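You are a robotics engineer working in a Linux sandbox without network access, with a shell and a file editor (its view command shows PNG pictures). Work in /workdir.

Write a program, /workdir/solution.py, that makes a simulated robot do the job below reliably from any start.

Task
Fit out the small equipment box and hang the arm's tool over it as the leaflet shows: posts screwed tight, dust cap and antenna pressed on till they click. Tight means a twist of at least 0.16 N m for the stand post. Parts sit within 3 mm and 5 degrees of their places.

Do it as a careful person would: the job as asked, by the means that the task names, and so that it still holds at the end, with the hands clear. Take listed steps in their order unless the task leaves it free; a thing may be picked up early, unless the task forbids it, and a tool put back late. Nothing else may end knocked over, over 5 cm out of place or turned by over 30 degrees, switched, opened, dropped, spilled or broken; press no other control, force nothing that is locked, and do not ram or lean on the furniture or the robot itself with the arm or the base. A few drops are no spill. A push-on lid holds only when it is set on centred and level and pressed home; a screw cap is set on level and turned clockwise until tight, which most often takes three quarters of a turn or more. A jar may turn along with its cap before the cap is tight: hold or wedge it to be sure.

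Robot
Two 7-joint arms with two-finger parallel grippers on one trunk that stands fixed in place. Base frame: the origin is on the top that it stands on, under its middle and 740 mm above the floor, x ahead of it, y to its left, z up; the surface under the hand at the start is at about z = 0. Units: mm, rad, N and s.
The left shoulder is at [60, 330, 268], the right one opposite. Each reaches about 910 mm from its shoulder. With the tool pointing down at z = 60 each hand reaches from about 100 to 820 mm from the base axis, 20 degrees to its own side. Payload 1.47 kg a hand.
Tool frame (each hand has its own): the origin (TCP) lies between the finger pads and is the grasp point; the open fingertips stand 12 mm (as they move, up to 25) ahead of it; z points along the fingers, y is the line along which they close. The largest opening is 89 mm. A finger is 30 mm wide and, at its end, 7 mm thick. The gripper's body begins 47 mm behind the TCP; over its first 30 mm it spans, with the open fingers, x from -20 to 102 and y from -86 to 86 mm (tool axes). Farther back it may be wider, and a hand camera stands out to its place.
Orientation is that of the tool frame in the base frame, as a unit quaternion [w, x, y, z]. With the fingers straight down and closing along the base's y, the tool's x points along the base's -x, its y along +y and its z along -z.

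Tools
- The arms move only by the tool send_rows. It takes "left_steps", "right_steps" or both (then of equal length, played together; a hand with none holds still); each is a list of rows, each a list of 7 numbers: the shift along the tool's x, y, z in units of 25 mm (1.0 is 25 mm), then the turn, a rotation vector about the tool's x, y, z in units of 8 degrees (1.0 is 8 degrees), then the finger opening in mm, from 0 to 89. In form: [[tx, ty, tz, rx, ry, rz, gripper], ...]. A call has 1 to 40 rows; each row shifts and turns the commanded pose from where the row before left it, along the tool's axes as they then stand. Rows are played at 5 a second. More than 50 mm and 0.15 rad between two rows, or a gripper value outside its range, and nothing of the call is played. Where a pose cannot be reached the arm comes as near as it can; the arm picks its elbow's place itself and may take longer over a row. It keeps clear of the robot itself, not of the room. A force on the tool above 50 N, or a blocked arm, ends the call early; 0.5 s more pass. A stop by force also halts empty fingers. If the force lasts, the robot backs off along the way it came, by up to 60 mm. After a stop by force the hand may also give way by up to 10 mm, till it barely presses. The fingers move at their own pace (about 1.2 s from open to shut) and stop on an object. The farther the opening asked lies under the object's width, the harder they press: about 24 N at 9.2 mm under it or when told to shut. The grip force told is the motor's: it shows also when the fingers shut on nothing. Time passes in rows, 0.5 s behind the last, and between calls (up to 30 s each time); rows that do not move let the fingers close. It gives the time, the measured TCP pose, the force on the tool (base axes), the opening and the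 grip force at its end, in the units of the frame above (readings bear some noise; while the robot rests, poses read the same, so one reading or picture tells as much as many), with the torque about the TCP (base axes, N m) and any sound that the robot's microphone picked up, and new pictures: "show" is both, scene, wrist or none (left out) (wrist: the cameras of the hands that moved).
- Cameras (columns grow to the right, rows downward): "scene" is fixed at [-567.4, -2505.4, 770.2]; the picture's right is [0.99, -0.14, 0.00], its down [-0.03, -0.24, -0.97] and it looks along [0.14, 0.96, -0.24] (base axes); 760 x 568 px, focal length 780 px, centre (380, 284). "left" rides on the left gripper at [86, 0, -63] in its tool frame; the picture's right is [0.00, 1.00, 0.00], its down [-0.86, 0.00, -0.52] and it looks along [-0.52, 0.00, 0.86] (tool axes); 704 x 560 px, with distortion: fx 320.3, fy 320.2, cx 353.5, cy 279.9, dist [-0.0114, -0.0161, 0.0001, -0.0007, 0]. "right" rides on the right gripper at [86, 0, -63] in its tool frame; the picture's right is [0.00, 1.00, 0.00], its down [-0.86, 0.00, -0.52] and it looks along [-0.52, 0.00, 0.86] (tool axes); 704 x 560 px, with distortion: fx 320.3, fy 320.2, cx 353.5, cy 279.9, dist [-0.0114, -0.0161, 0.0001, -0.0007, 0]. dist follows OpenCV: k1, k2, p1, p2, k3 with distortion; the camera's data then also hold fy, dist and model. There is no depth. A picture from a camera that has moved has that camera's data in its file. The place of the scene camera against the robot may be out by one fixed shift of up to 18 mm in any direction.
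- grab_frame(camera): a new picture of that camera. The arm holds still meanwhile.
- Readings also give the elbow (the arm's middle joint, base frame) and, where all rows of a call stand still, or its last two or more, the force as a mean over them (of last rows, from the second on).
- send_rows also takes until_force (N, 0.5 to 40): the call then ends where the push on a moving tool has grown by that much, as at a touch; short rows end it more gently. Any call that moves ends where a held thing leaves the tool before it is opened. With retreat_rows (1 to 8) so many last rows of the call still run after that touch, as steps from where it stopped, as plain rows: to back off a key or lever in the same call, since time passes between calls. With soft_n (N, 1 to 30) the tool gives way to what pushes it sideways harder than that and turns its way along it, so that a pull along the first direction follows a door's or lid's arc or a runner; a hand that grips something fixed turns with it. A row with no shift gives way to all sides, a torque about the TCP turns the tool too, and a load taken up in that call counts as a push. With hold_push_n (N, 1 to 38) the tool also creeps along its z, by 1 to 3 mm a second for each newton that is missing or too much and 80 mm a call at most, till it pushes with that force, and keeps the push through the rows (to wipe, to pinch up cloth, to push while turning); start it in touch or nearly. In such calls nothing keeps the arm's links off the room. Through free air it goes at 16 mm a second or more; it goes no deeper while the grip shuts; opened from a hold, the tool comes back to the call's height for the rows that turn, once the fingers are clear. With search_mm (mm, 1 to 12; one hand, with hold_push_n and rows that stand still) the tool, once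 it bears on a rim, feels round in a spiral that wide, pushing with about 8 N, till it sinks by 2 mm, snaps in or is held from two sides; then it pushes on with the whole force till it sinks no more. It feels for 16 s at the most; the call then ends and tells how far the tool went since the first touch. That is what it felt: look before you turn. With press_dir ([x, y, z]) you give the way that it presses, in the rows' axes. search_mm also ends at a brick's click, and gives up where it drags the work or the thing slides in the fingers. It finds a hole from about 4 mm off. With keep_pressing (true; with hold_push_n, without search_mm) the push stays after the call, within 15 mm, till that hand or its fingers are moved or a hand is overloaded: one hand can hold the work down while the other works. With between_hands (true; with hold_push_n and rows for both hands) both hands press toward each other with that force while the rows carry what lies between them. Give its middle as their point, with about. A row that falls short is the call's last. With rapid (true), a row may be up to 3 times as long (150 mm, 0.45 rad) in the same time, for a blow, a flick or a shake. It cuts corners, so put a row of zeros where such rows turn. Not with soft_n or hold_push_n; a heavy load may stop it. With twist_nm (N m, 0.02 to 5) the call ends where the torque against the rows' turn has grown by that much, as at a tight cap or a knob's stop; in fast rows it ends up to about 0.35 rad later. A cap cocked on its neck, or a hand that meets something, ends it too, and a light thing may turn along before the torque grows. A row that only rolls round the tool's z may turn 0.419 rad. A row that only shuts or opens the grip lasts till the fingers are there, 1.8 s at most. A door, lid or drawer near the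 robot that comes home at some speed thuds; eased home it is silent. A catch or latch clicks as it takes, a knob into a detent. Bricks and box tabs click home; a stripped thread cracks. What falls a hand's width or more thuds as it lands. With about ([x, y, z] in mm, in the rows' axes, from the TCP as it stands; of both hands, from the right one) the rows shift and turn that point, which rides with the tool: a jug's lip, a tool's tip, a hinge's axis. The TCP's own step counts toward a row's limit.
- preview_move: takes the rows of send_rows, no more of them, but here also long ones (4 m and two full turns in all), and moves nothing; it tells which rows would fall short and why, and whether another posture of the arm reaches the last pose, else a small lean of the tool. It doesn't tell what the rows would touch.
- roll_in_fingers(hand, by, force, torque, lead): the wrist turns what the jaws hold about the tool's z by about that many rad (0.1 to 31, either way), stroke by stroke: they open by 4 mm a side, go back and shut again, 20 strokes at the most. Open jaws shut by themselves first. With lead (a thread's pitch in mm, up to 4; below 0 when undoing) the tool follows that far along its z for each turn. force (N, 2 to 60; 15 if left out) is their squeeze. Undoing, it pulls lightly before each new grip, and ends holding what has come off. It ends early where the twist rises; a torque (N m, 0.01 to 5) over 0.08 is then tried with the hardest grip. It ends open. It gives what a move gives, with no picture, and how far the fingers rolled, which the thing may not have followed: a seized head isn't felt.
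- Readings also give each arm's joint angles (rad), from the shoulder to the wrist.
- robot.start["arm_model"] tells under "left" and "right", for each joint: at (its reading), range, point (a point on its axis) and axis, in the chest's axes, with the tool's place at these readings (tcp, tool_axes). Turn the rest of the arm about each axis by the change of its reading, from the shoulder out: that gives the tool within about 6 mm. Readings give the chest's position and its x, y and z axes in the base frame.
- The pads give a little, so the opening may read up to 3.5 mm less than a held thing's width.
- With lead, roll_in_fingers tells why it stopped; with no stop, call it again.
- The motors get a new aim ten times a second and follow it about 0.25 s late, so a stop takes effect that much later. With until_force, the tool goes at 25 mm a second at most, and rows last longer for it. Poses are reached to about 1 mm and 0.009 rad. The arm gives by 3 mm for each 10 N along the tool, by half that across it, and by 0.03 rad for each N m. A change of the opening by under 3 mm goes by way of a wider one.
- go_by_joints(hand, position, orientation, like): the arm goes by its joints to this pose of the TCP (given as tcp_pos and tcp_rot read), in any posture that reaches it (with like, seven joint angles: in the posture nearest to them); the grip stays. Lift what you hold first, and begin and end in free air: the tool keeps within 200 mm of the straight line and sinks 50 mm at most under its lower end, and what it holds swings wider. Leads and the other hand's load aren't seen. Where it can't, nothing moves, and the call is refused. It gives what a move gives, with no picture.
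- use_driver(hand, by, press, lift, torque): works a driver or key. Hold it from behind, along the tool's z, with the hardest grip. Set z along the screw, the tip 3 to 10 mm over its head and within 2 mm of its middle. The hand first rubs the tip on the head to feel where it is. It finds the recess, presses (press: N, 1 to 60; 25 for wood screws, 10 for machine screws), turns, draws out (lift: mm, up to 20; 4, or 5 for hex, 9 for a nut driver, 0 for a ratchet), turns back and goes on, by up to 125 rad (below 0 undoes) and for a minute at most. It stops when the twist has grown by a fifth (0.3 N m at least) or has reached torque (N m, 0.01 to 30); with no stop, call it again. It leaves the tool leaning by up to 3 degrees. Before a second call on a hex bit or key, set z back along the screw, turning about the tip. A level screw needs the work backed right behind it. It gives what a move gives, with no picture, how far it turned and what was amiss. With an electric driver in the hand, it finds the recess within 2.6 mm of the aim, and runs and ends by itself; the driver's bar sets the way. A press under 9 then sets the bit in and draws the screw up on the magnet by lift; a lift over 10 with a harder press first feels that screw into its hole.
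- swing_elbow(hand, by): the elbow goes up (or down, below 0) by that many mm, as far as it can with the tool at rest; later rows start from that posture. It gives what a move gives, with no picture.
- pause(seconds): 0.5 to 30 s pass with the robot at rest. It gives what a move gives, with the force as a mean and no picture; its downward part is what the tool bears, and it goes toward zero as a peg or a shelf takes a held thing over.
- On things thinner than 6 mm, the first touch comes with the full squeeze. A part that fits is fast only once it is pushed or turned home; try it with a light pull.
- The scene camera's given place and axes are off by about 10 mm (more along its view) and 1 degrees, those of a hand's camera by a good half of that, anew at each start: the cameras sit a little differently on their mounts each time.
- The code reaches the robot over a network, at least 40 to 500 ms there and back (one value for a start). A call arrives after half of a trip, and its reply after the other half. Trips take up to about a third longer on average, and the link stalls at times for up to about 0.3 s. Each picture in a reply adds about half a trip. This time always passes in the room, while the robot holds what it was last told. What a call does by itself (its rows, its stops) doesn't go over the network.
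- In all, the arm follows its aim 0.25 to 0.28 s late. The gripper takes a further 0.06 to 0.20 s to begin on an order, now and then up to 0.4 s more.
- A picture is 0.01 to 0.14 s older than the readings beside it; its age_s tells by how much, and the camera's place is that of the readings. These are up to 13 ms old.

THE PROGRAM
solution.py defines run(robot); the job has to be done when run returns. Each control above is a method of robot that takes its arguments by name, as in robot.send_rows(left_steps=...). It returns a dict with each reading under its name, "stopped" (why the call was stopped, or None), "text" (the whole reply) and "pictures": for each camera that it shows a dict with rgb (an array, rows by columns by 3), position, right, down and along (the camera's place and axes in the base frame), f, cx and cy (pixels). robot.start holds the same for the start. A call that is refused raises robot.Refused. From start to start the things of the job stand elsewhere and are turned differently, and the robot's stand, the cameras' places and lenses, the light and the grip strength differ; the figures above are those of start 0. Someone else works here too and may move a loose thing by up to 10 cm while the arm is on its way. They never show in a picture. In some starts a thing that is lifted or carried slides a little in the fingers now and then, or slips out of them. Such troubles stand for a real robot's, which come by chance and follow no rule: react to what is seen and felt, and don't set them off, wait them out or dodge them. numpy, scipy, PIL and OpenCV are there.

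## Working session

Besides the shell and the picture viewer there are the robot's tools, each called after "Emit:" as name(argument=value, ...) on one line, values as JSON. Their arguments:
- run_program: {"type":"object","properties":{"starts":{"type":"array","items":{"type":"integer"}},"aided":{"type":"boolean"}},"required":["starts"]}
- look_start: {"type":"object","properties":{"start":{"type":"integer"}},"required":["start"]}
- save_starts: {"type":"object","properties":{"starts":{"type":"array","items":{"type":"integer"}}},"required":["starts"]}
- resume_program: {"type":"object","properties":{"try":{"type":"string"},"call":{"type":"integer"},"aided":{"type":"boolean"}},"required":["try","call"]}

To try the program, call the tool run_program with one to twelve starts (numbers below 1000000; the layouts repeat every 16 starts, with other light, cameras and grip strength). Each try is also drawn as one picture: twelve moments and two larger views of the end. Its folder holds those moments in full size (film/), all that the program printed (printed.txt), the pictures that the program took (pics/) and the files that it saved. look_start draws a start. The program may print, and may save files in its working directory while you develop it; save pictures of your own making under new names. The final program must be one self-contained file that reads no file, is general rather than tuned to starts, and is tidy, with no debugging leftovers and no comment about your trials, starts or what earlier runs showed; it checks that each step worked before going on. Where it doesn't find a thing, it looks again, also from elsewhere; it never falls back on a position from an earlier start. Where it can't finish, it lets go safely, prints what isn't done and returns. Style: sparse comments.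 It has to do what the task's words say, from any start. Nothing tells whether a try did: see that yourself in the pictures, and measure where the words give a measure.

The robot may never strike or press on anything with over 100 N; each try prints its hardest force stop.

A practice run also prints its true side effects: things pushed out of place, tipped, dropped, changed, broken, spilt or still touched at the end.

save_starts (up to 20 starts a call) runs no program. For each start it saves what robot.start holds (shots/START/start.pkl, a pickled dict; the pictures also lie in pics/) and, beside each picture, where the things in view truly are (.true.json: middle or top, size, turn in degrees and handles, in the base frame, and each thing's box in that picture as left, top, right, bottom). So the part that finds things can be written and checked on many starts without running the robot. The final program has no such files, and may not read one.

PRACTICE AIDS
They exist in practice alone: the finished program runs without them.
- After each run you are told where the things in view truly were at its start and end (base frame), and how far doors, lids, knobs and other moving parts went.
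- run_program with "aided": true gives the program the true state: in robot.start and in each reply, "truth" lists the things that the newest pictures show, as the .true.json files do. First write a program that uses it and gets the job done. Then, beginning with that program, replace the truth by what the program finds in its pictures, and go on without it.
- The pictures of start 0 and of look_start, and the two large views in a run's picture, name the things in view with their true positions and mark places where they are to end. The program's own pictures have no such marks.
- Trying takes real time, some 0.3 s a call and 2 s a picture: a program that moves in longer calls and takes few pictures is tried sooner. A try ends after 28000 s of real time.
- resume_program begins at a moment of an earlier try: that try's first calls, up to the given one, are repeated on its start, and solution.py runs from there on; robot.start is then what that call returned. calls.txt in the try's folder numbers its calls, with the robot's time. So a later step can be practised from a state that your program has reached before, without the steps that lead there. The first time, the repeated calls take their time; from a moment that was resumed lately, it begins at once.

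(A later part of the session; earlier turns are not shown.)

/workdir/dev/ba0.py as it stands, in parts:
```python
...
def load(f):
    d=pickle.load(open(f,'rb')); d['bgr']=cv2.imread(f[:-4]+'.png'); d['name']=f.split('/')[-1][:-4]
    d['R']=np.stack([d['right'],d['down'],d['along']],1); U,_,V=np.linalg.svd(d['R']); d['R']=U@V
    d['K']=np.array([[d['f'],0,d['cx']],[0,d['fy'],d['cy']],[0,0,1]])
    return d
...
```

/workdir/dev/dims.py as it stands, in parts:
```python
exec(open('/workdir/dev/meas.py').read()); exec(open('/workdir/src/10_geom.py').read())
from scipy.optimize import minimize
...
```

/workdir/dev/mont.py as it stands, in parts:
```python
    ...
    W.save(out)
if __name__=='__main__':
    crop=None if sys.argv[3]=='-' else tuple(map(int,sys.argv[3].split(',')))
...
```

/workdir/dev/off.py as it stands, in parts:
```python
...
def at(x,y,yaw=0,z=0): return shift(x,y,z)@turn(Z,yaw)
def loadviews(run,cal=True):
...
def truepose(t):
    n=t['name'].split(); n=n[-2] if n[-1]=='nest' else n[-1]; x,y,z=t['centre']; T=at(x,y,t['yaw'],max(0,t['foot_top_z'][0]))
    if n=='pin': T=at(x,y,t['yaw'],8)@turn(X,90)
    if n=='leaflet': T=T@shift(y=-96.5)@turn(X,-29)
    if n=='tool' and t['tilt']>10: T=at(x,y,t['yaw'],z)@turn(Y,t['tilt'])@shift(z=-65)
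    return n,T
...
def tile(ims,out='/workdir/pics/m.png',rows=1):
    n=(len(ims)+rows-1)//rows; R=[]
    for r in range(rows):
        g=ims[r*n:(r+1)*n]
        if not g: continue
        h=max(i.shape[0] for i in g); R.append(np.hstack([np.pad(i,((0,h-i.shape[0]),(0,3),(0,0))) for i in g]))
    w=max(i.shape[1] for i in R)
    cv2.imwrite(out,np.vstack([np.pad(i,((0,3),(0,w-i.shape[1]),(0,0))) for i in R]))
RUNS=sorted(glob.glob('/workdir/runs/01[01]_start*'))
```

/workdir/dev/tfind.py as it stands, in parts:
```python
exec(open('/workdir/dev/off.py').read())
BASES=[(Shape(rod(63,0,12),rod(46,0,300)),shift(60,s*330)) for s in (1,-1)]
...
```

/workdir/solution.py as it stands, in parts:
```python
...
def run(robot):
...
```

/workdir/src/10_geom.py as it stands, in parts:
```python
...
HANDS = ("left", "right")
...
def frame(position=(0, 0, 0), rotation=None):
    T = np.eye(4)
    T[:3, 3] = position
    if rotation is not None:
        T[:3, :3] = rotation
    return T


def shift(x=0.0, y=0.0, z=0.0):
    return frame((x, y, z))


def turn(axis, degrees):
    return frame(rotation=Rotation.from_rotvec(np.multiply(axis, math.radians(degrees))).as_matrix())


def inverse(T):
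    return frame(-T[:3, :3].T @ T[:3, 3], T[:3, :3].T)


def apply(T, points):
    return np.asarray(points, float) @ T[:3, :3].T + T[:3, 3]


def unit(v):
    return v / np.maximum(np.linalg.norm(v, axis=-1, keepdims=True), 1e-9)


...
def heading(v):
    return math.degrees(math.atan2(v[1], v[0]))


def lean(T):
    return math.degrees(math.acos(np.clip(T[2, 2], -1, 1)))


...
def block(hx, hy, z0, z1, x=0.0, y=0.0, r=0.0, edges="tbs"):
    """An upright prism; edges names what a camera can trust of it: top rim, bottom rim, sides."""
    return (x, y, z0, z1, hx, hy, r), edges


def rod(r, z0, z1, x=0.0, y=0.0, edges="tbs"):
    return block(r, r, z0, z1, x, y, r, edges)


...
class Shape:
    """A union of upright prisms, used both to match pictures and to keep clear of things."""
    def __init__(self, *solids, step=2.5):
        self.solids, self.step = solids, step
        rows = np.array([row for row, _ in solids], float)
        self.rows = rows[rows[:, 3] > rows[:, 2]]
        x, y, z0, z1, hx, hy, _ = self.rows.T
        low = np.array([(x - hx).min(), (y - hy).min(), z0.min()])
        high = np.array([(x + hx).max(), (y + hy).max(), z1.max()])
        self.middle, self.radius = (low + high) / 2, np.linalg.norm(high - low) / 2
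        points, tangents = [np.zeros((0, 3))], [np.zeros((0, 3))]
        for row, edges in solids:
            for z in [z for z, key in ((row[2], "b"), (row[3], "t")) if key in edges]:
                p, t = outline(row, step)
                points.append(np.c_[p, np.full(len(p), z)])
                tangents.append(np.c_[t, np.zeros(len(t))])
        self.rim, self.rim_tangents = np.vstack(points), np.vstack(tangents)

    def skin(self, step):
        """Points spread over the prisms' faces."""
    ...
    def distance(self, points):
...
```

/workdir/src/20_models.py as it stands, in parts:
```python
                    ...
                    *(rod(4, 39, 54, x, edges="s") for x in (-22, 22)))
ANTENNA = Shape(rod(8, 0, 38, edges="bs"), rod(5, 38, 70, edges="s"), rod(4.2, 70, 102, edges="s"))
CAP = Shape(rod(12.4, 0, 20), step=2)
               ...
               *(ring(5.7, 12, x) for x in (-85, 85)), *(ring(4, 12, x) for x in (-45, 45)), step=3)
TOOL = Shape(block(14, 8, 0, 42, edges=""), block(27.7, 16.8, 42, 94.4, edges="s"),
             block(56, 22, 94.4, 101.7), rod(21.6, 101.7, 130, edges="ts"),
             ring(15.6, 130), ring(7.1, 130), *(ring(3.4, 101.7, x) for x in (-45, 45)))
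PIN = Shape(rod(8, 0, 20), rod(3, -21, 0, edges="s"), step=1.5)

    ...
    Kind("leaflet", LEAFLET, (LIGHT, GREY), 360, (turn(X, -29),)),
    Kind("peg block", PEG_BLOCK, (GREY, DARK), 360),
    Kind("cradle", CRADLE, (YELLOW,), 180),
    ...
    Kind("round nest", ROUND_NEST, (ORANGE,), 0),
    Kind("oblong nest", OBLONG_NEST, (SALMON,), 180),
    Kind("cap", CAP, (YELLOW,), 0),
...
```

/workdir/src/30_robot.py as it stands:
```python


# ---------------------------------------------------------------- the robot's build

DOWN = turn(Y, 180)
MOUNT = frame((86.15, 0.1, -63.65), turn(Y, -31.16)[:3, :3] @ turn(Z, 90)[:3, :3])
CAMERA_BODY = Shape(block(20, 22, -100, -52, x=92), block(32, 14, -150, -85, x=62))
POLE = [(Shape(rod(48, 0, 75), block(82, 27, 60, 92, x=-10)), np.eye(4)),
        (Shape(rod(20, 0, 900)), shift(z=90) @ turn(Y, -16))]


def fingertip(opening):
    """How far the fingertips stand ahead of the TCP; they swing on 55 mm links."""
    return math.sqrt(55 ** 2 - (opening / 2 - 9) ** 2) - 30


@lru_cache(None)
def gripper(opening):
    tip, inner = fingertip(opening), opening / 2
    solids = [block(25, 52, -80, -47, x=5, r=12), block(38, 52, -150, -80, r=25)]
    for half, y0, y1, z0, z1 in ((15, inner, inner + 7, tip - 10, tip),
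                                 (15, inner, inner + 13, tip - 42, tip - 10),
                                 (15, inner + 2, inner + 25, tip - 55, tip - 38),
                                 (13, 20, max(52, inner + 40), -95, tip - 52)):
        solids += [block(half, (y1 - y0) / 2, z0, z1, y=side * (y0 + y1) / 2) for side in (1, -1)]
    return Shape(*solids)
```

View /workdir/pics/m.png

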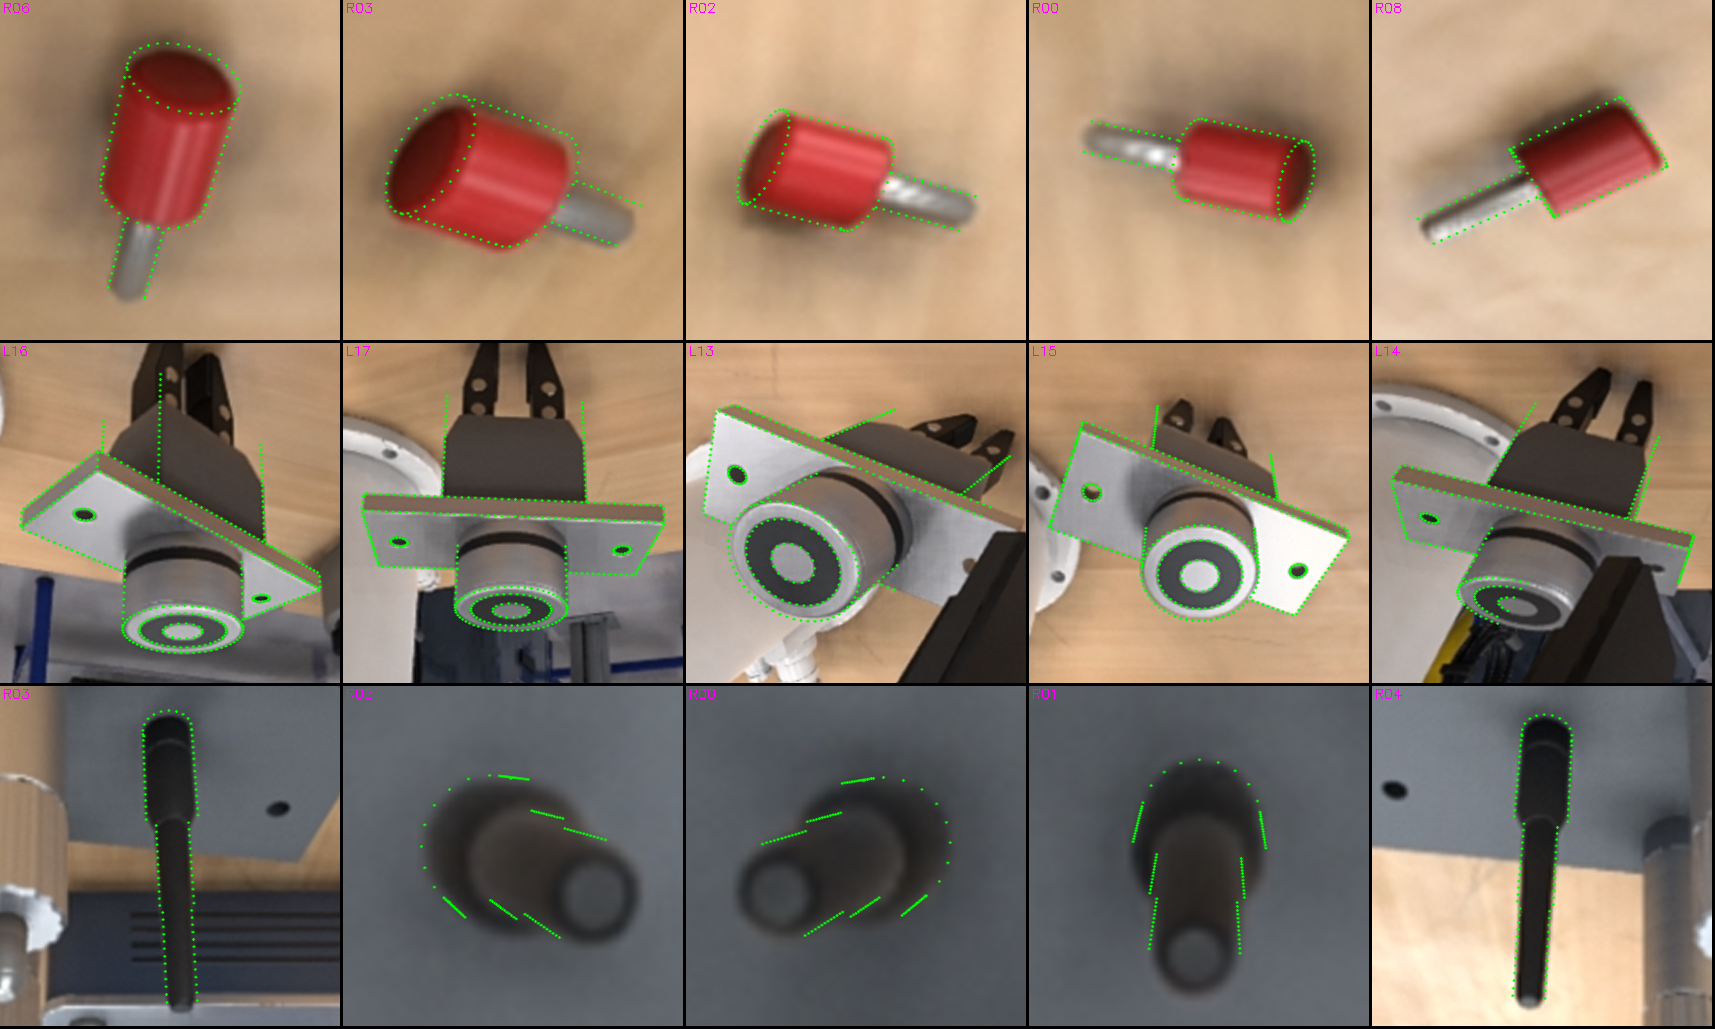

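```bash
cd /workdir && python - <<'E'
import re
s=open('src/20_models.py').read()
s=s.replace('rod(4.2, 70, 102, edges="s"))','rod(4.1, 70, 101, edges="ts"))').replace('ANTENNA = Shape(rod(8, 0, 38','ANTENNA = Shape(rod(7.7, 0, 38')
s=s.replace('TOOL = Shape(block(14, 8, 0, 42, edges=""), block(27.7, 16.8, 42, 94.4, edges="s"),','TOOL = Shape(block(20, 8, 0, 46, edges=""), block(24, 16.8, 46, 60, edges=""),\n             block(27.7, 16.8, 60, 94.4, edges="s"),')
s=s.replace('PIN = Shape(rod(8, 0, 20), rod(3, -21, 0, edges="s"), step=1.5)','PIN = Shape(rod(7.8, 0, 19.7), rod(2.8, -19, 0, edges="s"), rod(2, -21, -19, edges=""), step=1.5)')
open('src/20_models.py','w').write(s)
E
sed -n '/def run/,$p' runs/008_start0/solution.py; grep -v '^go\|^jgo' runs/008_start0/printed.txt | cut -c1-230 | tail -62; python - <<'E'
import pickle,numpy as np
np.set_printoptions(suppress=True,precision=2,linewidth=200)
s=pickle.load(open('/workdir/runs/010_start16/start.pk','rb'))
m=s['arm_model']['left']
for k in m: print(k,np.array(m[k]).tolist())
print([k for k in s])
E
```

```text
def run(robot):
    st=pickle.load(open('/workdir/shots/0/start.pkl','rb')) if 'arm_model' not in robot.start else robot.start
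    print('arm_model' in robot.start)
    robot.start['arm_model']=st['arm_model']
    b=B(robot); b.g['right']=55
    def put(h,t,yaw,z0,d,name,push,wopen,search=True):
        R=Rz(D(yaw))@DOWN
        jgo(b,h,t+(0,0,330),R); jgo(b,h,t+(0,0,z0+40),R); jgo(b,h,t+(0,0,z0),R); b.shot(h,h[0].upper()+name+'_above')
        down(b,h,d,5,'touch'); truth(b,h,[name])
        if search: raw(b,h,b.still(h,3),'search',hold_push_n=push,search_mm=4)
        else: down(b,h,20,push,'press')
        truth(b,h,[name])
        b.grip(h,wopen); b.go(h,b.pose(h)[0]+(0,0,40),step=10); b.shot(h,h[0].upper()+name+'_done'); truth(b,h,[name]); b.go(h,t+(0,0,330))
    def park(h): jgo(b,h,[330,400 if h=='left' else -400,380],Rz(D(90 if h=='left' else -90))@DOWN)
    pick(b,'right',[195.7,-168,26],-7.5,89,300); put('right',boxp(88,-50,0),0,115,25,'oblong',10,89); park('right')
    pick(b,'left',[205.6,50.8,30],30,75,300); put('left',boxp(-98,-50,0),10,120,25,'round',10,70)
    pick(b,'left',[552,173.6,28],100,50,300); put('left',boxp(-10,-60,0),90,135,30,'cap',25,40,False); park('left')
    pick(b,'right',[402.4,-354.6,105],-100,35,300); put('right',boxp(132.5,70,0),-54,173,25,'antenna',25,25,False); park('right')
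    pick(b,'left',[363.8,141,24],171,72,300); put('left',boxp(0,36,0),90,224,30,'bridge',10,72); park('left')
    pick(b,'right',[121,198,128],-24,70,330); b.shot('right','Rtoolheld'); put('right',boxp(0,36,0),-180,275,70,'gripper',10,60); park('right')
   TRUTH small round nest [310.0, 8.0, 97.0] -180.0 0 [70.0, 124.0]
grip 50 49.6 0.0
grip 0 25.0 23.9
gripped pos [552.7, 172.4, 30.1] yaw 99.9 F [-0.1, 0.0, 0.2] M [-0.08, -0.06, -0.05] w 25.0 23.9 t 318.8 stopped None
lift pos [552.4, 174.3, 51.0] yaw 100.0 F [-0.2, -0.2, -0.7] M [0.04, 0.0, -0.02] w 25.0 23.9 t 320.5 stopped None
up pos [551.0, 172.8, 299.9] yaw 100.0 F [-0.5, 0.4, -0.3] M [-0.02, -0.02, -0.04] w 25.0 23.7 t 322.8 stopped None
touch pos [301.5, -82.3, 119.3] yaw 90.2 F [2.0, -2.5, 0.3] M [-0.06, -0.06, 0.0] w 25.0 23.9 t 331.3 stopped stopped in row 8 (left hand): the force on the tool changed by as much as was asked; the commanded pose now lies on the 
      | stopped in row 8 (left hand): the force on the tool changed by as much as was asked; the commanded pose now lies on the row's line, as far along as the tool got
   TRUTH yellow dust cap [301.0, -82.0, 100.0] 156.0 1 [89.0, 110.0]
press pos [301.6, -84.3, 113.6] yaw 89.8 F [-0.5, 0.6, 3.9] M [0.0, 0.01, -0.01] w 25.0 24.1 t 333.9 stopped stopped in row 7 (left hand): the force on the tool changed by as much as was asked; the commanded pose now lies on the r
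      | stopped in row 7 (left hand): the force on the tool changed by as much as was asked; the commanded pose now lies on the row's line, as far along as the tool got
   TRUTH yellow dust cap [302.0, -82.0, 99.0] 158.0 0 [89.0, 110.0]
grip 40 40.2 0.1
      | heard: snap
   TRUTH yellow dust cap [302.0, -82.0, 100.0] 158.0 0 [89.0, 110.0]
grip 35 34.7 0.0
grip 0 10.3 24.0
gripped pos [402.0, -354.4, 103.5] yaw -99.7 F [0.3, 0.1, -0.6] M [-0.01, -0.02, 0.01] w 10.3 24.0 t 350.1 stopped None
lift pos [402.7, -355.7, 128.8] yaw -99.7 F [0.6, 0.1, -0.6] M [-0.03, 0.01, -0.01] w 10.3 23.7 t 351.8 stopped None
up pos [402.4, -351.6, 299.9] yaw -99.7 F [0.0, -0.3, -0.1] M [-0.03, -0.02, -0.01] w 10.3 23.7 t 353.7 stopped None
touch pos [429.4, -222.8, 153.6] yaw -54.3 F [-2.1, 0.0, -1.0] M [0.01, 0.01, 0.01] w 10.3 23.5 t 361.9 stopped stopped in row 9 (right hand): the force on the tool changed by as much as was asked; the commanded pose now lies on t
      | heard: snap
      | stopped in row 9 (right hand): the force on the tool changed by as much as was asked; the commanded pose now lies on the row's line, as far along as the tool got
   TRUTH stub antenna [430.0, -223.0, 127.0] -52.0 0 [76.0, 178.0]
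press pos [430.2, -222.4, 152.5] yaw -54.3 F [-0.6, -1.4, -0.1] M [-0.11, 0.04, 0.04] w 10.3 24.0 t 364.1 stopped stopped in row 6 (right hand): the force on the tool changed by as much as was asked; the commanded pose now lies on
      | heard: pop
      | stopped in row 6 (right hand): the force on the tool changed by as much as was asked; the commanded pose now lies on the row's line, as far along as the tool got
   TRUTH stub antenna [430.0, -222.0, 129.0] -52.0 1 [78.0, 180.0]
grip 25 25.2 0.0
   TRUTH stub antenna [430.0, -224.0, 128.0] -51.0 0 [77.0, 179.0]
grip 72 71.7 0.1
grip 0 55.7 24.0
gripped pos [363.5, 140.2, 23.7] yaw 170.9 F [0.3, -0.4, 0.8] M [-0.03, -0.1, 0.0] w 55.7 24.0 t 383.2 stopped None
lift pos [363.5, 140.7, 49.7] yaw 170.9 F [0.5, -0.2, -2.8] M [0.01, 0.0, 0.01] w 55.7 24.0 t 384.9 stopped None
up pos [363.5, 138.3, 298.8] yaw 170.9 F [-0.3, 0.5, -2.3] M [-0.01, 0.0, -0.02] w 55.7 23.7 t 387.2 stopped None
touch pos [395.9, -89.3, 198.7] yaw 90.0 F [-0.2, 0.3, -2.1] M [-0.02, 0.04, -0.01] w 55.7 23.8 t 395.4 stopped stopped in row 10 (left hand): the force on the tool changed by as much as was asked; the commanded pose now lies on t
      | stopped in row 10 (left hand): the force on the tool changed by as much as was asked; the commanded pose now lies on the row's line, as far along as the tool got
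   TRUTH tool bridge [396.0, -90.0, 181.0] -90.0 0 [175.0, 187.0]
search pos [396.6, -88.9, 197.4] yaw 90.0 F [-8.5, -5.4, 6.5] M [-0.13, 0.06, -0.39] w 55.7 23.9 t 413.0 stopped None
      | the left tool went since the first touch: [0.5, 0.6, -1.5]
   TRUTH tool bridge [397.0, -90.0, 181.0] -90.0 0 [175.0, 187.0]
grip 72 71.3 0.1
   TRUTH tool bridge [396.0, -90.0, 181.0] -90.0 0 [175.0, 187.0]
REFUSED [121. 198. 330.] [ 1.46  0.19  0.    1.52  0.    1.43 -1.27] it found no way there; nothing moved
grip 70 70.1 0.1
REFUSED [121. 198. 173.] [ 1.46  0.26  0.    1.88  0.    1.   -1.27] it found no way there; nothing moved
      | right hand out of reach, approached as far as the arm can: row 32 (row 32: the arm would meet the other arm; short by 4.0 mm and 0.0 rad)
grip 0 0.1 19.2
gripped pos [139.1, 143.5, 151.6] yaw -30.0 F [-1.1, -0.5, 0.4] M [0.0, 0.01, 0.0] w 0.1 19.2 t 434.4 stopped None
      | right hand out of reach, approached as far as the arm can: row 1 (row 1: the arm would meet the other arm; short by 9.0 mm and 0.0 rad)
lift pos [139.1, 143.5, 151.6] yaw -30.0 F [0.3, 0.0, -0.2] M [-0.01, 0.02, 0.01] w 0.1 19.8 t 435.3 stopped None
      | right hand out of reach, approached as far as the arm can: row 1 (row 1: the arm would meet the other arm; short by 9.0 mm and 0.0 rad)
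      | right hand out of reach, approached as far as the arm can: row 1 (row 1: the arm would meet the other arm; short by 44.0 mm and 0.0 rad)
up pos [139.1, 143.5, 151.6] yaw -30.0 F [0.3, 0.3, -0.4] M [0.01, 0.01, -0.02] w 0.1 20.2 t 436.2 stopped None
      | right hand out of reach, approached as far as the arm can: row 1 (row 1: the arm would meet the other arm; short by 44.0 mm and 0.0 rad)
touch pos [396.3, -90.6, 205.1] yaw 179.9 F [-0.7, -0.1, -1.0] M [-0.02, -0.02, 0.05] w 0.1 18.8 t 447.9 stopped None
   TRUTH gripper tool [121.0, 198.0, 65.0] 66.0 0 [0.0, 130.0]
search pos [395.5, -91.1, 156.0] yaw -180.0 F [1.0, 0.2, 9.0] M [-0.25, 0.06, 0.03] w 0.1 19.3 t 468.4 stopped None
      | the right tool went since the first touch: [-1.7, -1.4, -0.1]
   TRUTH gripper tool [121.0, 198.0, 65.0] 66.0 0 [0.0, 130.0]
grip 60 13.2 0.1
   TRUTH gripper tool [121.0, 198.0, 65.0] 66.0 0 [0.0, 130.0]
at [0.81856, -0.23928, -0.13963, 2.01498, -0.03368, 1.36397, -2.45184]
range [[-3.05433, 3.05433], [-2.02458, 2.05949], [-3.05433, 3.05433], [-0.05236, 3.15905], [-3.05433, 3.05433], [-1.65806, 3.10669], [-3.05433, 3.05433]]
point [[60.0, 330.0, 0.0], [60.0, 330.0, 0.0], [12.5, 380.7, 284.7], [52.4, 348.8, 297.0], [324.9, 127.4, 302.4], [324.9, 127.4, 302.4], [383.5, 79.1, 205.4]]
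axis [[0.0, 0.0, -1.0], [0.7302, 0.6833, 0.0], [0.162, -0.1731, -0.9715], [0.6306, 0.7754, -0.033], [-0.755, 0.6227, 0.2055], [0.6363, 0.7714, 0.0], [0.0, 0.0, 1.0]]
slides [False, False, False, False, False, False, False]
tcp [383.5, 79.1, 55.6]
tool_axes [[-1.0, 0.0, 0.0], [0.0, 1.0, 0.0], [0.0, 0.0, -1.0]]
['stopped', 'text', 'clock', 'left_tcp_pos', 'left_tcp_rot', 'left_wrist_force', 'left_moment', 'left_grip_width', 'left_grip_force', 'left_joint angles', 'left_elbow', 'right_tcp_pos', 'right_tcp_rot', 'right_wrist_force', 'right_moment', 'right_grip_width', 'right_grip_force', 'right_joint angles', 'right_elbow', 'chest position', 'chest axes', 'truth', 'arm_model']
```

```bash
cd /workdir && python - <<'E'
s=open('src/10_geom.py').read()
s=s.replace("""        self.middle, self.radius = (low + high) / 2, np.linalg.norm(high - low) / 2
""","""        self.middle, self.half = (low + high) / 2, (high - low) / 2
        self.radius = np.linalg.norm(self.half)
""")
s=s.replace('''def apply(T, points):
    return np.asarray(points, float) @ T[:3, :3].T + T[:3, 3]
''','''def apply(T, points):
    """Points moved by a pose, or by each of several poses."""
    offset = T[:3, 3] if T.ndim == 2 else T[:, None, :3, 3]
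    return np.asarray(points, float) @ T[..., :3, :3].swapaxes(-1, -2) + offset
''')
s+='''

def clearance(points, solids, most):
    """Each point's distance from the nearest of the placed shapes, up to most."""
    flat = points.reshape(-1, 3)
    room, low, high = np.full(len(flat), float(most)), flat.min(0), flat.max(0)
    for shape, T in solids:
        middle = apply(T, shape.middle)
        if np.linalg.norm(middle - np.clip(middle, low, high)) < shape.radius + most:
            local = apply(inverse(T), flat)
            near = (np.abs(local - shape.middle) < shape.half + most).all(1)
            room[near] = np.minimum(room[near], shape.distance(local[near]))
    return room.reshape(points.shape[:-1])
'''
open('src/10_geom.py','w').write(s)
s=open('src/30_robot.py').read()
s+='''

@lru_cache(None)
def hand_skin(opening, step):
    """Points on a hand: this far apart at the fingers, wider on its body."""
    shape = gripper(opening)
    fingers, body = shape.skin(step), shape.skin(2.5 * step)
    return np.vstack([fingers[fingers[:, 2] > -20], body[body[:, 2] <= -20], CAMERA_BODY.skin(2.5 * step)])


class Arm:
    """One arm's joints, worked on many postures at once."""

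    GIRTHS = np.array([52] * 5 + [52] * 2 + [46] * 5 + [44] * 4)
    UPPER = 5
    # third, fifth and sixth joint of the postures from which a pose is sought
    SEEDS = np.array([(0, 0, 1.4), (0, 1.6, 1.4), (0, -1.6, 1.4), (0, 0, -0.8),
                      (0.6, -0.6, 1.4), (-0.6, 0.6, 1.4), (0.3, 2.7, -1.2), (-0.3, -2.7, -1.2)])

    def __init__(self, start, name):
        model = start["arm_model"][name]
        chest = frame(start["chest position"], np.transpose(start["chest axes"]))
        self.name, self.at = name, np.array(model["at"])
        self.low, self.high = np.transpose(model["range"])
        self.points, self.axes = apply(chest, model["point"]), unit(model["axis"] @ chest[:3, :3].T)
        self.tcp = chest @ frame(model["tcp"], np.transpose(model["tool_axes"]))
        self.foot = Shape(rod(63, 0, 12), rod(48, 0, 300)), shift(*self.points[0, :2])

    def forward(self, q):
        """The TCP's poses, and each joint's point and axis."""
        turns = Rotation.from_rotvec(((q - self.at)[..., None] * self.axes).reshape(-1, 3))
        turns = turns.as_matrix().reshape(-1, 7, 3, 3)
        moved, points, axes = np.tile(np.eye(4), (len(q), 1, 1)), [], []
        for i in range(7):
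            points.append(moved[:, :3, :3] @ self.points[i] + moved[:, :3, 3])
            axes.append(moved[:, :3, :3] @ self.axes[i])
            moved[:, :3, :3] = moved[:, :3, :3] @ turns[:, i]
            moved[:, :3, 3] = points[i] - moved[:, :3, :3] @ self.points[i]
        return moved @ self.tcp, np.stack(points, 1), np.stack(axes, 1)

    def solve(self, targets, q):
        """Postures near q that reach the targets with the third joint held, and their strain."""
        q = np.array(np.broadcast_to(q, (len(targets), 7)), float)
        for _ in range(25):
            poses, points, axes = self.forward(q)
            twist = targets[:, :3, :3] @ poses[:, :3, :3].swapaxes(1, 2)
            sine = (twist - twist.swapaxes(1, 2))[:, (2, 0, 1), (1, 2, 0)] / 2
            angle = np.arctan2(np.linalg.norm(sine, axis=1), (np.trace(twist, axis1=1, axis2=2) - 1) / 2)
            error = np.c_[(targets[:, :3, 3] - poses[:, :3, 3]) / 300, unit(sine) * angle[:, None]]
            if np.abs(error).max() < 1e-4:
                break
            slopes = np.concatenate([np.cross(axes, poses[:, None, :3, 3] - points) / 300, axes], 2)
            slopes[:, 2] = 0
            step = slopes @ np.linalg.solve(slopes.swapaxes(1, 2) @ slopes + 1e-3 * np.eye(6), error[..., None])
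            q += step[..., 0] / np.maximum(1, np.abs(step).max(1) / 0.5)
        q[:, ::2] = (q[:, ::2] + math.pi) % (2 * math.pi) - math.pi
        slack = np.minimum(q - self.low, self.high - q)
        strain = (0.3 * np.abs(q[:, 4]) + 0.1 * np.abs(q[:, 6]) + np.abs(q[:, 2]) + 0.5 * np.abs(q[:, 3] - 1.3)
                  + 5 * np.maximum(0.5 - slack, 0).sum(1) + 5 * np.maximum(0.4 - np.abs(q[:, 5]), 0)
                  + 1.5 * (q[:, 5] < 0))
        reached = (np.abs(error).max(1) < 2e-3) & (slack.min(1) > 0.1) & (q[:, 3] < 2.55)
        return q, np.where(reached, strain, np.inf)

    def postures(self, targets):
        """Several postures for each target, with their strain."""
        targets = np.repeat(targets, len(self.SEEDS), 0)
        wrist = targets[:, :3, 3] - 247 * targets[:, :3, 2] - self.points[0]
        q = np.tile([0, -0.2, 0, 1.3, 0, 0, 0.0], (len(targets), 1))
        q[:, [2, 4, 5]] = np.resize(self.SEEDS, (len(q), 3))
        q[:, 0] = np.arctan2(wrist[:, 1], wrist[:, 0]) * self.axes[0, 2] - q[:, 2]
        poses, _, axes = self.forward(q)
        x, wanted = poses[:, :3, 0], targets[:, :3, 0]
        q[:, 6] = np.arctan2((np.cross(x, wanted) * axes[:, 6]).sum(1), (x * wanted).sum(1))
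        q, strain = self.solve(targets, q)
        return q.reshape(-1, len(self.SEEDS), 7), strain.reshape(-1, len(self.SEEDS))

    def balls(self, q):
        """Middles of the balls that make up the links, from the shoulder out."""
        _, points, axes = self.forward(q)
        shoulder, top, elbow, wrist, flange = (points[:, i] for i in (1, 2, 3, 4, 6))
        crook = wrist - axes[:, 4] * ((wrist - elbow) * axes[:, 4]).sum(1, keepdims=True)
        knuckle = flange - axes[:, 6] * ((flange - wrist) * axes[:, 6]).sum(1, keepdims=True)
        return np.stack([*(shoulder + s * axes[:, 1] for s in (-50, 50)),
                         *(shoulder + s * (top - shoulder) for s in (0.3, 0.55, 0.8)),
                         *(elbow + s * axes[:, 3] for s in (-40, 40)),
                         *(crook + s * (wrist - crook) for s in (0.1, 0.28, 0.46, 0.64, 0.82)),
                         *(wrist + s * axes[:, 5] for s in (-35, 35)), knuckle, (knuckle + flange) / 2], 1)

    def body(self, q, opening):
        """The arm and its hand as placed shapes."""
        balls, pose = self.balls(q[None])[0], self.forward(q[None])[0][0]
        links = Shape(*(rod(r, z - 0.8 * r, z + 0.8 * r, x, y, "") for (x, y, z), r in zip(balls, self.GIRTHS)))
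        return [self.foot, (links, np.eye(4)), (gripper(opening), pose), (CAMERA_BODY, pose)]
'''
open('src/30_robot.py','w').write(s)
E
cat > src/50_plan.py <<'E'


# ---------------------------------------------------------------- ways to hold things

class Grasp:
    """The TCP's pose in a thing's frame, the thing's width there, and how much the grasp is to be avoided."""

    def __init__(self, pose, width, cost):
        self.pose, self.width, self.cost = pose, round(width), cost
        self.opening = self.width + 10


# height and width of the part that is gripped, how far up the pads it lies, and the lines across it
HOLDS = {"post": (88, 26.4, 14, (0,)), "antenna": (70, 10.3, 16, (0,)), "cap": (11, 25, 8, (0,)),
         "round nest": (20, 50, 13, (0,)), "oblong nest": (20, 44.6, 13, (0,)), "bridge": (7, 55.7, 4.5, (0,)),
         "tool": (116, 43.2, 12, range(0, 180, 30)), "pin": (11, 16, 6, (0,))}


@lru_cache(None)
def grasps(name):
    """All grasps of a kind of thing, the best first."""
    height, width, best, yaws = HOLDS[name]
    shape, found = KINDS[name].shape, []
    tips = np.array([(x, 0, fingertip(width)) for x in (-15, 15)])
    depths = {best} | {depth for depth in (10, 6, 4) if depth < best - 1}
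    for yaw, tilt, depth, side in itertools.product(yaws, range(-120, 121, 15), depths, (0, -8, 8)):
        pose = shift(z=height) @ turn(Z, yaw) @ turn(Y, tilt) @ DOWN @ shift(side, 0, depth - fingertip(width))
        slant = min(abs(tilt), abs(abs(tilt) - 90) + 15)
        grasp = Grasp(pose, width, slant / 12 + abs(side) / 6 + 12 / depth - 12 / best)
        on_flange = name == "tool" and apply(pose, tips)[:, 2].min() < 103.5
        if not on_flange and shape.distance(apply(pose, hand_skin(grasp.opening, 8))).min() > 3:
            found.append(grasp)
    return sorted(found, key=lambda grasp: grasp.cost)


class Thing:
    """A thing and its pose, which follows the thing that it is fitted to."""

    def __init__(self, name, kind, pose):
        self.name, self.kind = name, kind
        self.put(pose)

    def put(self, pose, base=None):
        self.base, self.local = base, inverse(base.pose) @ pose if base else pose

    @property
    def pose(self):
        return self.base.pose @ self.local if self.base else self.local

    @property
    def middle(self):
        return apply(self.pose, self.kind.shape.middle)


class Stance:
    """How a hand stands to take a thing up or set it down, with the postures behind and above it."""

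    BACK = 80

    def __init__(self, hand, grasp, spin, postures, cost):
        self.hand, self.grasp, self.spin, self.cost = hand, grasp, spin, cost
        self.at, self.behind, self.above = postures


# ---------------------------------------------------------------- keeping clear

class Bench:
    """What stands where, and how the arms get about between it."""

    MARGIN = 30
    WALLS = [(Shape(block(300, 400, -100, 1500)), shift(-430, 800)),
             (Shape(block(300, 400, -100, 1500)), shift(-430, -800))]

    def __init__(self, hands):
        self.hands, self.things = hands, []
        self.fixed = POLE + [hand.foot for hand in hands]

    def solids(self, *but):
        return [(thing.kind.shape, thing.pose) for thing in self.things if thing not in but]

    def robot_room(self, hand, q, points, parked):
        """How far an arm keeps from the things and the robot, and the hand's points from the robot."""
        other = self.hands[1 - self.hands.index(hand)]
        robot = POLE + self.WALLS + other.body(other.parked if parked else other.joints, 89)
        balls, n = hand.balls(q), hand.UPPER
        outer = clearance(balls[:, n:], robot + self.solids(hand.load), 90)
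        outer = np.minimum(outer, balls[:, n:, 2]) - hand.GIRTHS[n:]
        ends = np.concatenate([points, balls[:, -4:]], 1)
        girths = np.r_[np.zeros(points.shape[1]), hand.GIRTHS[-4:]]
        own = np.linalg.norm(ends[:, :, None] - balls[:, None, :n], axis=3) - hand.GIRTHS[:n]
        own = np.minimum(own.min(2), clearance(ends, robot + [hand.foot], 90)) - girths
        return np.minimum(outer.min(1), own.min(1))

    def stance(self, hand, thing, grasp, pose, rise, limit, banned):
        """The best stance cheaper than the limit for holding a thing that stands at this pose."""
        solids = self.solids(thing) + self.fixed
        spins = np.arange(0, 360, min(thing.kind.symmetry, 180) or 15)
        targets = np.array([pose @ turn(Z, spin) @ grasp.pose for spin in spins])
        shut, wide = hand_skin(grasp.width, 8), hand_skin(grasp.opening, 6)
        use = ((np.abs(targets[:, 2, 1]) < 0.3) & (targets[:, 2, 2] < 0.1)
               & (apply(targets, shut)[..., 2].min(1) > 1.2)
               & [(hand.name, spin) not in banned for spin in spins])
        if use.any():
            use[use] = clearance(apply(targets[use], shut), solids, 3).min(1) > 1.5
        if not use.any():
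            return None
        spins, targets = spins[use], targets[use]
        postures, strains = hand.postures(targets)
        strains += 10 * np.abs(targets[:, 2, 1, None])
        best, crowding = None, {}
        for i, k in zip(*np.unravel_index(np.argsort(strains, None), strains.shape)):
            if strains[i, k] >= limit:
                break
            backs = targets[i] @ [shift(z=-d) for d in (0, 12, 25, 50, Stance.BACK)]
            rises = [shift(z=d) for d in np.linspace(0, rise, 4)] @ targets[i]
            if i not in crowding:
                points = np.vstack([*apply(backs, wide), *apply(rises, shut)])
                crowding[i] = crowded(clearance(points, solids, 14).min(), 1.5, 14)
            if strains[i, k] + crowding[i] >= limit:
                continue
            ends = np.array([targets[i], backs[-1], rises[-1]])
            q, strain = hand.solve(ends, postures[i, k])
            if np.abs(q - q[0]).max() < 1:
                room = self.robot_room(hand, q, apply(ends, hand_skin(grasp.opening, 20)), True).min()
                cost = strains[i, k] + strain.max() - strain[0] + crowding[i] + crowded(room, 10, 35)
                if cost < limit:
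                    best, limit = Stance(hand, grasp, spins[i], q, cost), cost
        return best

    def plan(self, thing, goal, rise, banned):
        """The best pair of stances to take a thing up and set it down at the goal."""
        best, limit = None, 40
        for grasp, hand in itertools.product(grasps(thing.kind.name), self.hands):
            spare = limit - grasp.cost
            if spare < 1:
                break
            take = self.stance(hand, thing, grasp, thing.pose, LIFT, spare, banned[0])
            leave = take and self.stance(hand, thing, grasp, goal, rise, spare - take.cost, banned[1])
            if leave:
                best, limit = (take, leave), grasp.cost + take.cost + leave.cost
        return best

    def room(self, hand, way):
        """The least room along straight moves of the joints through these postures."""
        q = np.vstack([np.linspace(a, b, 2 + int(np.abs(b - a).max() / 0.07)) for a, b in zip(way, way[1:])])
        points = apply(hand.forward(q)[0], hand.skin)
        things = clearance(points, self.solids(hand.load), self.MARGIN).min()
        return min(things, points[..., 2].min(), self.robot_room(hand, q, points, False).min() + self.MARGIN - 8)

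    def shaft(self, hand, q):
        """Postures one above the other from this one up, as far as the way is clear."""
        way, need = [q], min(self.room(hand, [q, q]) - 3, 5)
        pose = hand.forward(q[None])[0]
        while pose[0, 2, 3] < 460:
            pose = shift(z=40) @ pose
            (above,), (strain,) = hand.solve(pose, way[-1])
            if strain == np.inf or np.abs(above - way[-1]).max() > 0.6 or self.room(hand, [way[-1], above]) < need:
                break
            way.append(above)
        return way

    def route(self, hand, goal):
        """Postures that lead the arm to the goal: up, across with room to spare, and down."""
        start = hand.joints
        if self.room(hand, [start, goal]) >= self.MARGIN:
            return [start, goal]
        shafts = self.shaft(hand, start), self.shaft(hand, goal)
        heights = [hand.forward(np.array(shaft))[0][:, 2, 3] for shaft in shafts]
        for level in np.arange(min(h[0] for h in heights) + 20, 520, 40):
            up, down = (s[:1 + min((h < level).sum(), len(s) - 1)] for s, h in zip(shafts, heights))
            way = [*up[:-1:3], up[-1]], [down[-1], *down[:-1:3][::-1]]
            if self.room(hand, [up[-1], down[-1]]) >= self.MARGIN:
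                return way[0] + way[1]
        need = min(self.MARGIN, *(self.room(hand, [q, q]) - 3 for q in (up[-1], down[-1])))
        random, middle = np.random.default_rng(0), (up[-1] + down[-1]) / 2
        for spread in np.linspace(0, 1, 150):
            via = np.clip(middle + spread * random.uniform(-1, 1, 7), hand.low + 0.1, hand.high - 0.1)
            if self.room(hand, [via, via]) >= need and self.room(hand, [up[-1], via, down[-1]]) >= need:
                return way[0] + [via] * bool(spread) + way[1]
        return None


LIFT = 60


def crowded(room, least, ample):
    """The cost of having so little room."""
    return np.inf if room < least else 8 * (max(ample - room, 0) / (ample - least)) ** 2
E
cat > dev/tplan.py <<'E'
exec(open('/workdir/dev/off.py').read())
import sys; sys.path.insert(0,'/workdir/dev')
KN={'block':'peg block','round':'round nest','oblong':'oblong nest'}
def setup(run):
    V,truth=loadviews(run); st=pickle.load(open(run+'/start.pk','rb'))
    hands=[Arm(st,h) for h in HANDS]
    for h,s in zip(hands,(1,-1)):
        q,c=h.postures((shift(390,520*s,400)@turn(Z,120*s)@DOWN)[None]); h.parked=h.joints=q[0,c[0].argmin()]; h.load=None; h.skin=hand_skin(40,15)
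    b=Bench(hands); seen=set()
    for t in truth:
        n,T=truepose(t)
        if n=='leaflet' and n in seen: continue
        seen.add(n); b.things.append(Thing(n,KINDS[KN.get(n,n)],T))
    return b
if __name__=='__main__':
  for i in sys.argv[1:]:
    b=setup(RUNS[int(i)]); G=lambda n:[t for t in b.things if t.name==n]; box=G('box')[0].pose; out=[]; t0=time.time()
    steps=[(G('post')[0],(-85,36,70),13),(G('post')[1],(85,36,70),13),(G('round')[0],(-98,-50,70),10),(G('oblong')[0],(88,-50,70),10),(G('antenna')[0],(132.5,70,76),10),(G('cap')[0],(-10,-60,89),11),(G('bridge')[0],(0,36,175),18),(G('tool')[0],(0,36,92.6),95)]+[(p,(x,36,194.3),21) for p,x in zip(G('pin'),(-45,45))]
    for th,g,entry in steps:
        t=time.time(); goal=box@shift(*g); p=b.plan(th,goal,entry+45,((),()))
        if not p: out.append(f'!!{th.name} NONE {th.middle.round()} {time.time()-t:.0f}s')
        else:
            a,c=p; h=a.hand; tp=time.time()-t; t=time.time()
            h.skin=hand_skin(a.grasp.opening,15); r1=b.route(h,a.behind)
            h.joints=a.above; h.load=th; h.skin=np.vstack([hand_skin(a.grasp.width,15),apply(inverse(a.grasp.pose),th.kind.shape.skin(15))]); r2=b.route(h,c.above)
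            h.load=None; h.joints=h.parked
            out.append(f"{th.name[:4]} {h.name[0]} t{180-lean(a.grasp.pose):.0f} {a.grasp.cost:.0f}+{a.cost:.0f}+{c.cost:.0f} r{len(r1) if r1 else '!!'},{len(r2) if r2 else '!!'}"+(' flip' if min(a.at[5],c.at[5])<0 else '')+(f' {tp:.0f}s/{time.time()-t:.0f}s' if tp>3 or time.time()-t>3 else ''))
        th.put(goal)
    print(i,' | '.join(out),f'{time.time()-t0:.0f}s',flush=True)
E
export OMP_NUM_THREADS=1; python dev/tplan.py 0 1 2 3 4 5 6 7 > /tmp/p1 2>&1 & python dev/tplan.py 8 9 10 11 12 13 14 15 > /tmp/p2 2>&1; wait; cat /tmp/p1 /tmp/p2
```

```text
0 post r t0 0+1+0 r2,3 | post r t0 0+1+1 r2,4 | roun r t0 1+1+1 r3,4 | oblo l t0 0+6+4 r3,4 5s/0s | ante l t15 1+0+0 r3,2 | cap l t0 2+1+4 r3,5 8s/0s | brid r t0 0+4+1 r3,4 | tool r t15 2+1+1 r2,5 8s/0s | !!pin NONE [ 259. -417.    8.] 0s | !!pin NONE [ 192. -300.    8.] 1s 26s
1 post l t15 1+0+0 r2,3 | post r t30 2+1+0 r2,2 3s/0s | roun l t0 1+1+1 r3,3 | oblo r t30 4+1+3 r2,5 | ante l t15 1+0+0 r2,2 | cap r t15 3+0+4 r3,4 8s/0s | brid r t0 0+5+1 r3,4 | tool r t0 0+1+1 r2,3 | pin l t90 3+2+6 r4,6 | pin r t90 4+1+6 r2,5 22s
2 post l t0 0+0+1 r2,2 | post r t0 0+1+0 r2,4 | roun l t30 5+0+2 r2,5 14s/0s | oblo r t15 4+1+5 r3,4 3s/0s | ante l t0 0+0+0 r2,2 | cap r t0 2+1+4 r3,3 6s/0s | !!bridge NONE [404. 268.   6.] 0s | tool r t30 4+2+2 r2,5 22s/1s | pin l t90 3+0+6 r3,6 | !!pin NONE [ 385. -337.    8.] 1s 53s
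3 post l t15 1+0+0 r2,3 | post r t15 1+1+0 r2,2 | roun r t0 0+0+1 r5,4 | oblo l t0 0+1+4 r3,4 | ante l t15 1+0+0 r2,2 | cap l t0 2+1+4 r3,2 7s/0s | !!bridge NONE [332. 134.   6.] 0s | tool r t0 2+1+1 r2,3 5s/0s | pin r t90 3+1+6 r2,6 | pin r t90 4+1+6 r2,5 19s
4 post l t0 0+0+1 r2,2 | post l t0 0+0+0 r2,2 | roun r t0 0+1+1 r3,4 | oblo l t0 0+3+4 r3,4 4s/0s | ante l t0 0+0+0 r2,2 | cap r t0 2+0+4 r3,3 6s/0s | !!bridge NONE [399. 345.   6.] 0s | tool l t60 5+1+1 r2,3 9s/0s | pin l t90 3+1+6 r3,6 | pin r t90 4+1+6 r3,5 23s
5 post l t0 0+0+1 r2,3 | post l t0 0+0+0 r2,2 | roun r t0 0+1+1 r3,4 | oblo l t0 0+1+4 r3,4 | ante l t0 0+0+0 r2,2 | cap r t0 2+1+4 r3,3 6s/0s | !!bridge NONE [312. 313.   6.] 0s | tool l t60 5+1+1 r2,4 10s/0s | pin l t90 3+2+6 r3,6 | !!pin NONE [ 122. -163.    8.] 1s 23s
6 post l t15 1+0+1 r3,2 | post l t15 1+0+0 r3,4 5s/0s | roun r t15 2+2+1 r7,9 16s/1s | oblo l t15 4+6+4 r3,9 flip 3s/4s | ante l t0 0+0+0 r3,2 | cap r t0 2+1+4 r3,3 9s/0s | !!bridge NONE [312. 223.   6.] 0s | tool r t30 5+1+0 r5,4 | !!pin NONE [ 93. -20.   8.] 0s | !!pin NONE [ 274. -321.    8.] 0s 42s
7 post l t0 0+0+1 r3,2 | post r t0 0+1+1 r2,3 | roun r t0 0+1+1 r3,4 | oblo l t0 0+1+4 r3,4 | ante l t0 0+0+0 r2,2 | cap r t15 2+5+5 r3,7 17s/0s | brid r t0 0+1+0 r3,4 | tool r t30 5+1+1 r2,3 9s/0s | !!pin NONE [ 412. -369.    8.] 1s | !!pin NONE [161. -24.   8.] 1s 33s
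8 post l t0 0+0+1 r2,3 | post l t0 0+0+0 r2,2 | roun l t15 2+1+2 r3,3 7s/0s | oblo l t30 5+1+1 r3,4 6s/0s | ante l t0 0+0+0 r2,2 | cap r t0 2+1+4 r3,2 6s/0s | brid r t0 0+4+0 r3,4 | tool r t15 4+1+1 r2,4 9s/1s | !!pin NONE [  36. -111.    8.] 1s | pin r t90 3+1+6 r3,5 35s
Traceback (most recent call last):
  File "/workdir/dev/tplan.py", line 17, in <module>
    b=setup(RUNS[int(i)]); G=lambda n:[t for t in b.things if t.name==n]; box=G('box')[0].pose; out=[]; t0=time.time()
                                                                              ~~~~~~~~^^^
IndexError: list index out of range
```

```bash
cd /workdir && python - <<'E'
s=open('src/30_robot.py').read()
s=s.replace("0.5 * np.abs(q[:, 3] - 1.3)","(q[:, 3] - 2.1) ** 2").replace("(q[:, 3] < 2.55)","(q[:, 3] > 0.6)").replace("[0, -0.2, 0, 1.3, 0, 0, 0.0]","[0, 0.2, 0, 2, 0, 0, 0]")
open('src/30_robot.py','w').write(s)
s=open('dev/off.py').read()
s=s.replace("RUNS=sorted(glob.glob('/workdir/runs/01[01]_start*'))","RUNS=sorted(glob.glob('/workdir/runs/01[01]_start*'))\nKN={'block':'peg block','round':'round nest','oblong':'oblong nest'}")
open('dev/off.py','w').write(s)
s=open('dev/tplan.py').read()
s=s.replace("V,truth=loadviews(run); st=","V,truth=loadviews(run); truth+=[t for t in lay.things(int(run[-2:])%16) if not any(o['name']==t['name'] and np.linalg.norm(np.subtract(t['centre'],o['centre']))<35 for o in truth)]; st=").replace("KN={'block':'peg block','round':'round nest','oblong':'oblong nest'}","import lay")
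open('dev/tplan.py','w').write(s)
E
cat > /tmp/a.py <<'E'
__name__='x'
exec(open('/workdir/dev/tplan.py').read())
for i,n in ((2,'bridge'),(3,'bridge'),(4,'bridge'),(5,'bridge'),(6,'bridge'),(0,'pin'),(5,'pin'),(6,'pin'),(7,'pin'),(8,'pin')):
    b=setup(RUNS[i])
    for th in [t for t in b.things if t.name==n]:
        print(i,n,th.pose[:3,3],heading(th.pose[:3,0]),len(grasps(n)))
        g=grasps(n)[0] if n=='bridge' else [g for g in grasps(n) if abs(lean(g.pose)-90)<1][0]
        for spin in range(0,360,90):
            T=th.pose@turn(Z,spin)@g.pose
            if T[2,2]>-0.9: continue
            P=apply(T,hand_skin(g.width,8))
            print('   ',spin,P[:,2].min().round(1),[(o.name,round(clearance(P,[(o.kind.shape,o.pose)],20).min(),1)) for o in b.things if o is not th and clearance(P,[(o.kind.shape,o.pose)],20).min()<20],clearance(P,b.fixed,20).min().round(1))
E
python /tmp/a.py
```

```text
2 bridge [404. 268.   0.] -4.0 24
    0 2.6 [('box', np.float64(-11.7))] 20.0
    90 2.6 [('box', np.float64(6.2))] 20.0
    180 2.6 [('box', np.float64(-11.7))] 20.0
    270 2.6 [] 20.0
3 bridge [332. 134.   0.] -10.999999999999998 24
    0 2.6 [('box', np.float64(3.8))] 20.0
    90 2.6 [('box', np.float64(6.2))] 20.0
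    180 2.6 [('box', np.float64(3.8))] 20.0
    270 2.6 [('cradle', np.float64(1.5))] 20.0
4 bridge [399. 345.   0.] 1.0 24
    0 2.6 [('box', np.float64(15.8))] 20.0
    90 2.6 [('box', np.float64(6.2))] 20.0
    180 2.6 [('box', np.float64(15.8))] 20.0
    270 2.6 [('cradle', np.float64(7.4))] 20.0
5 bridge [312. 313.   0.] -1.0 24
    0 2.6 [('box', np.float64(-15.4))] 20.0
    90 2.6 [('box', np.float64(5.0))] 20.0
    180 2.6 [('box', np.float64(-15.4))] 20.0
    270 2.6 [('cradle', np.float64(5.1))] 20.0
6 bridge [312. 223.   0.] -2.0 24
    0 2.6 [('box', np.float64(-6.4))] 20.0
    90 2.6 [('box', np.float64(6.2))] 20.0
    180 2.6 [('box', np.float64(-6.4))] 20.0
    270 2.6 [('tool', np.float64(-0.4))] 20.0
0 pin [ 260. -417.    8.] 78.0 102
    270 2.0 [] 20.0
0 pin [ 193. -300.    8.] 92.0 102
    270 2.0 [] -14.8
5 pin [ 216. -171.    8.] -177.0 102
    270 2.0 [('block', np.float64(12.7))] 20.0
5 pin [ 122. -164.    8.] 25.0 102
    270 2.0 [] 20.0
6 pin [ 94. -20.   8.] 81.0 102
    270 2.0 [] -16.7
6 pin [ 274. -321.    8.] 49.00000000000001 102
    270 2.0 [('antenna', np.float64(15.4)), ('post', np.float64(-1.8)), ('block', np.float64(-8.8))] 20.0
7 pin [ 412. -369.    8.] -138.0 102
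    270 2.0 [('post', np.float64(9.3))] 20.0
7 pin [161. -25.   8.] -13.999999999999998 102
    270 2.0 [] 20.0
8 pin [  35. -111.    8.] -66.0 102
    270 2.0 [] 16.6
8 pin [ 491. -209.    8.] 121.0 102
    270 2.0 [('post', np.float64(-4.4))] 20.0
```

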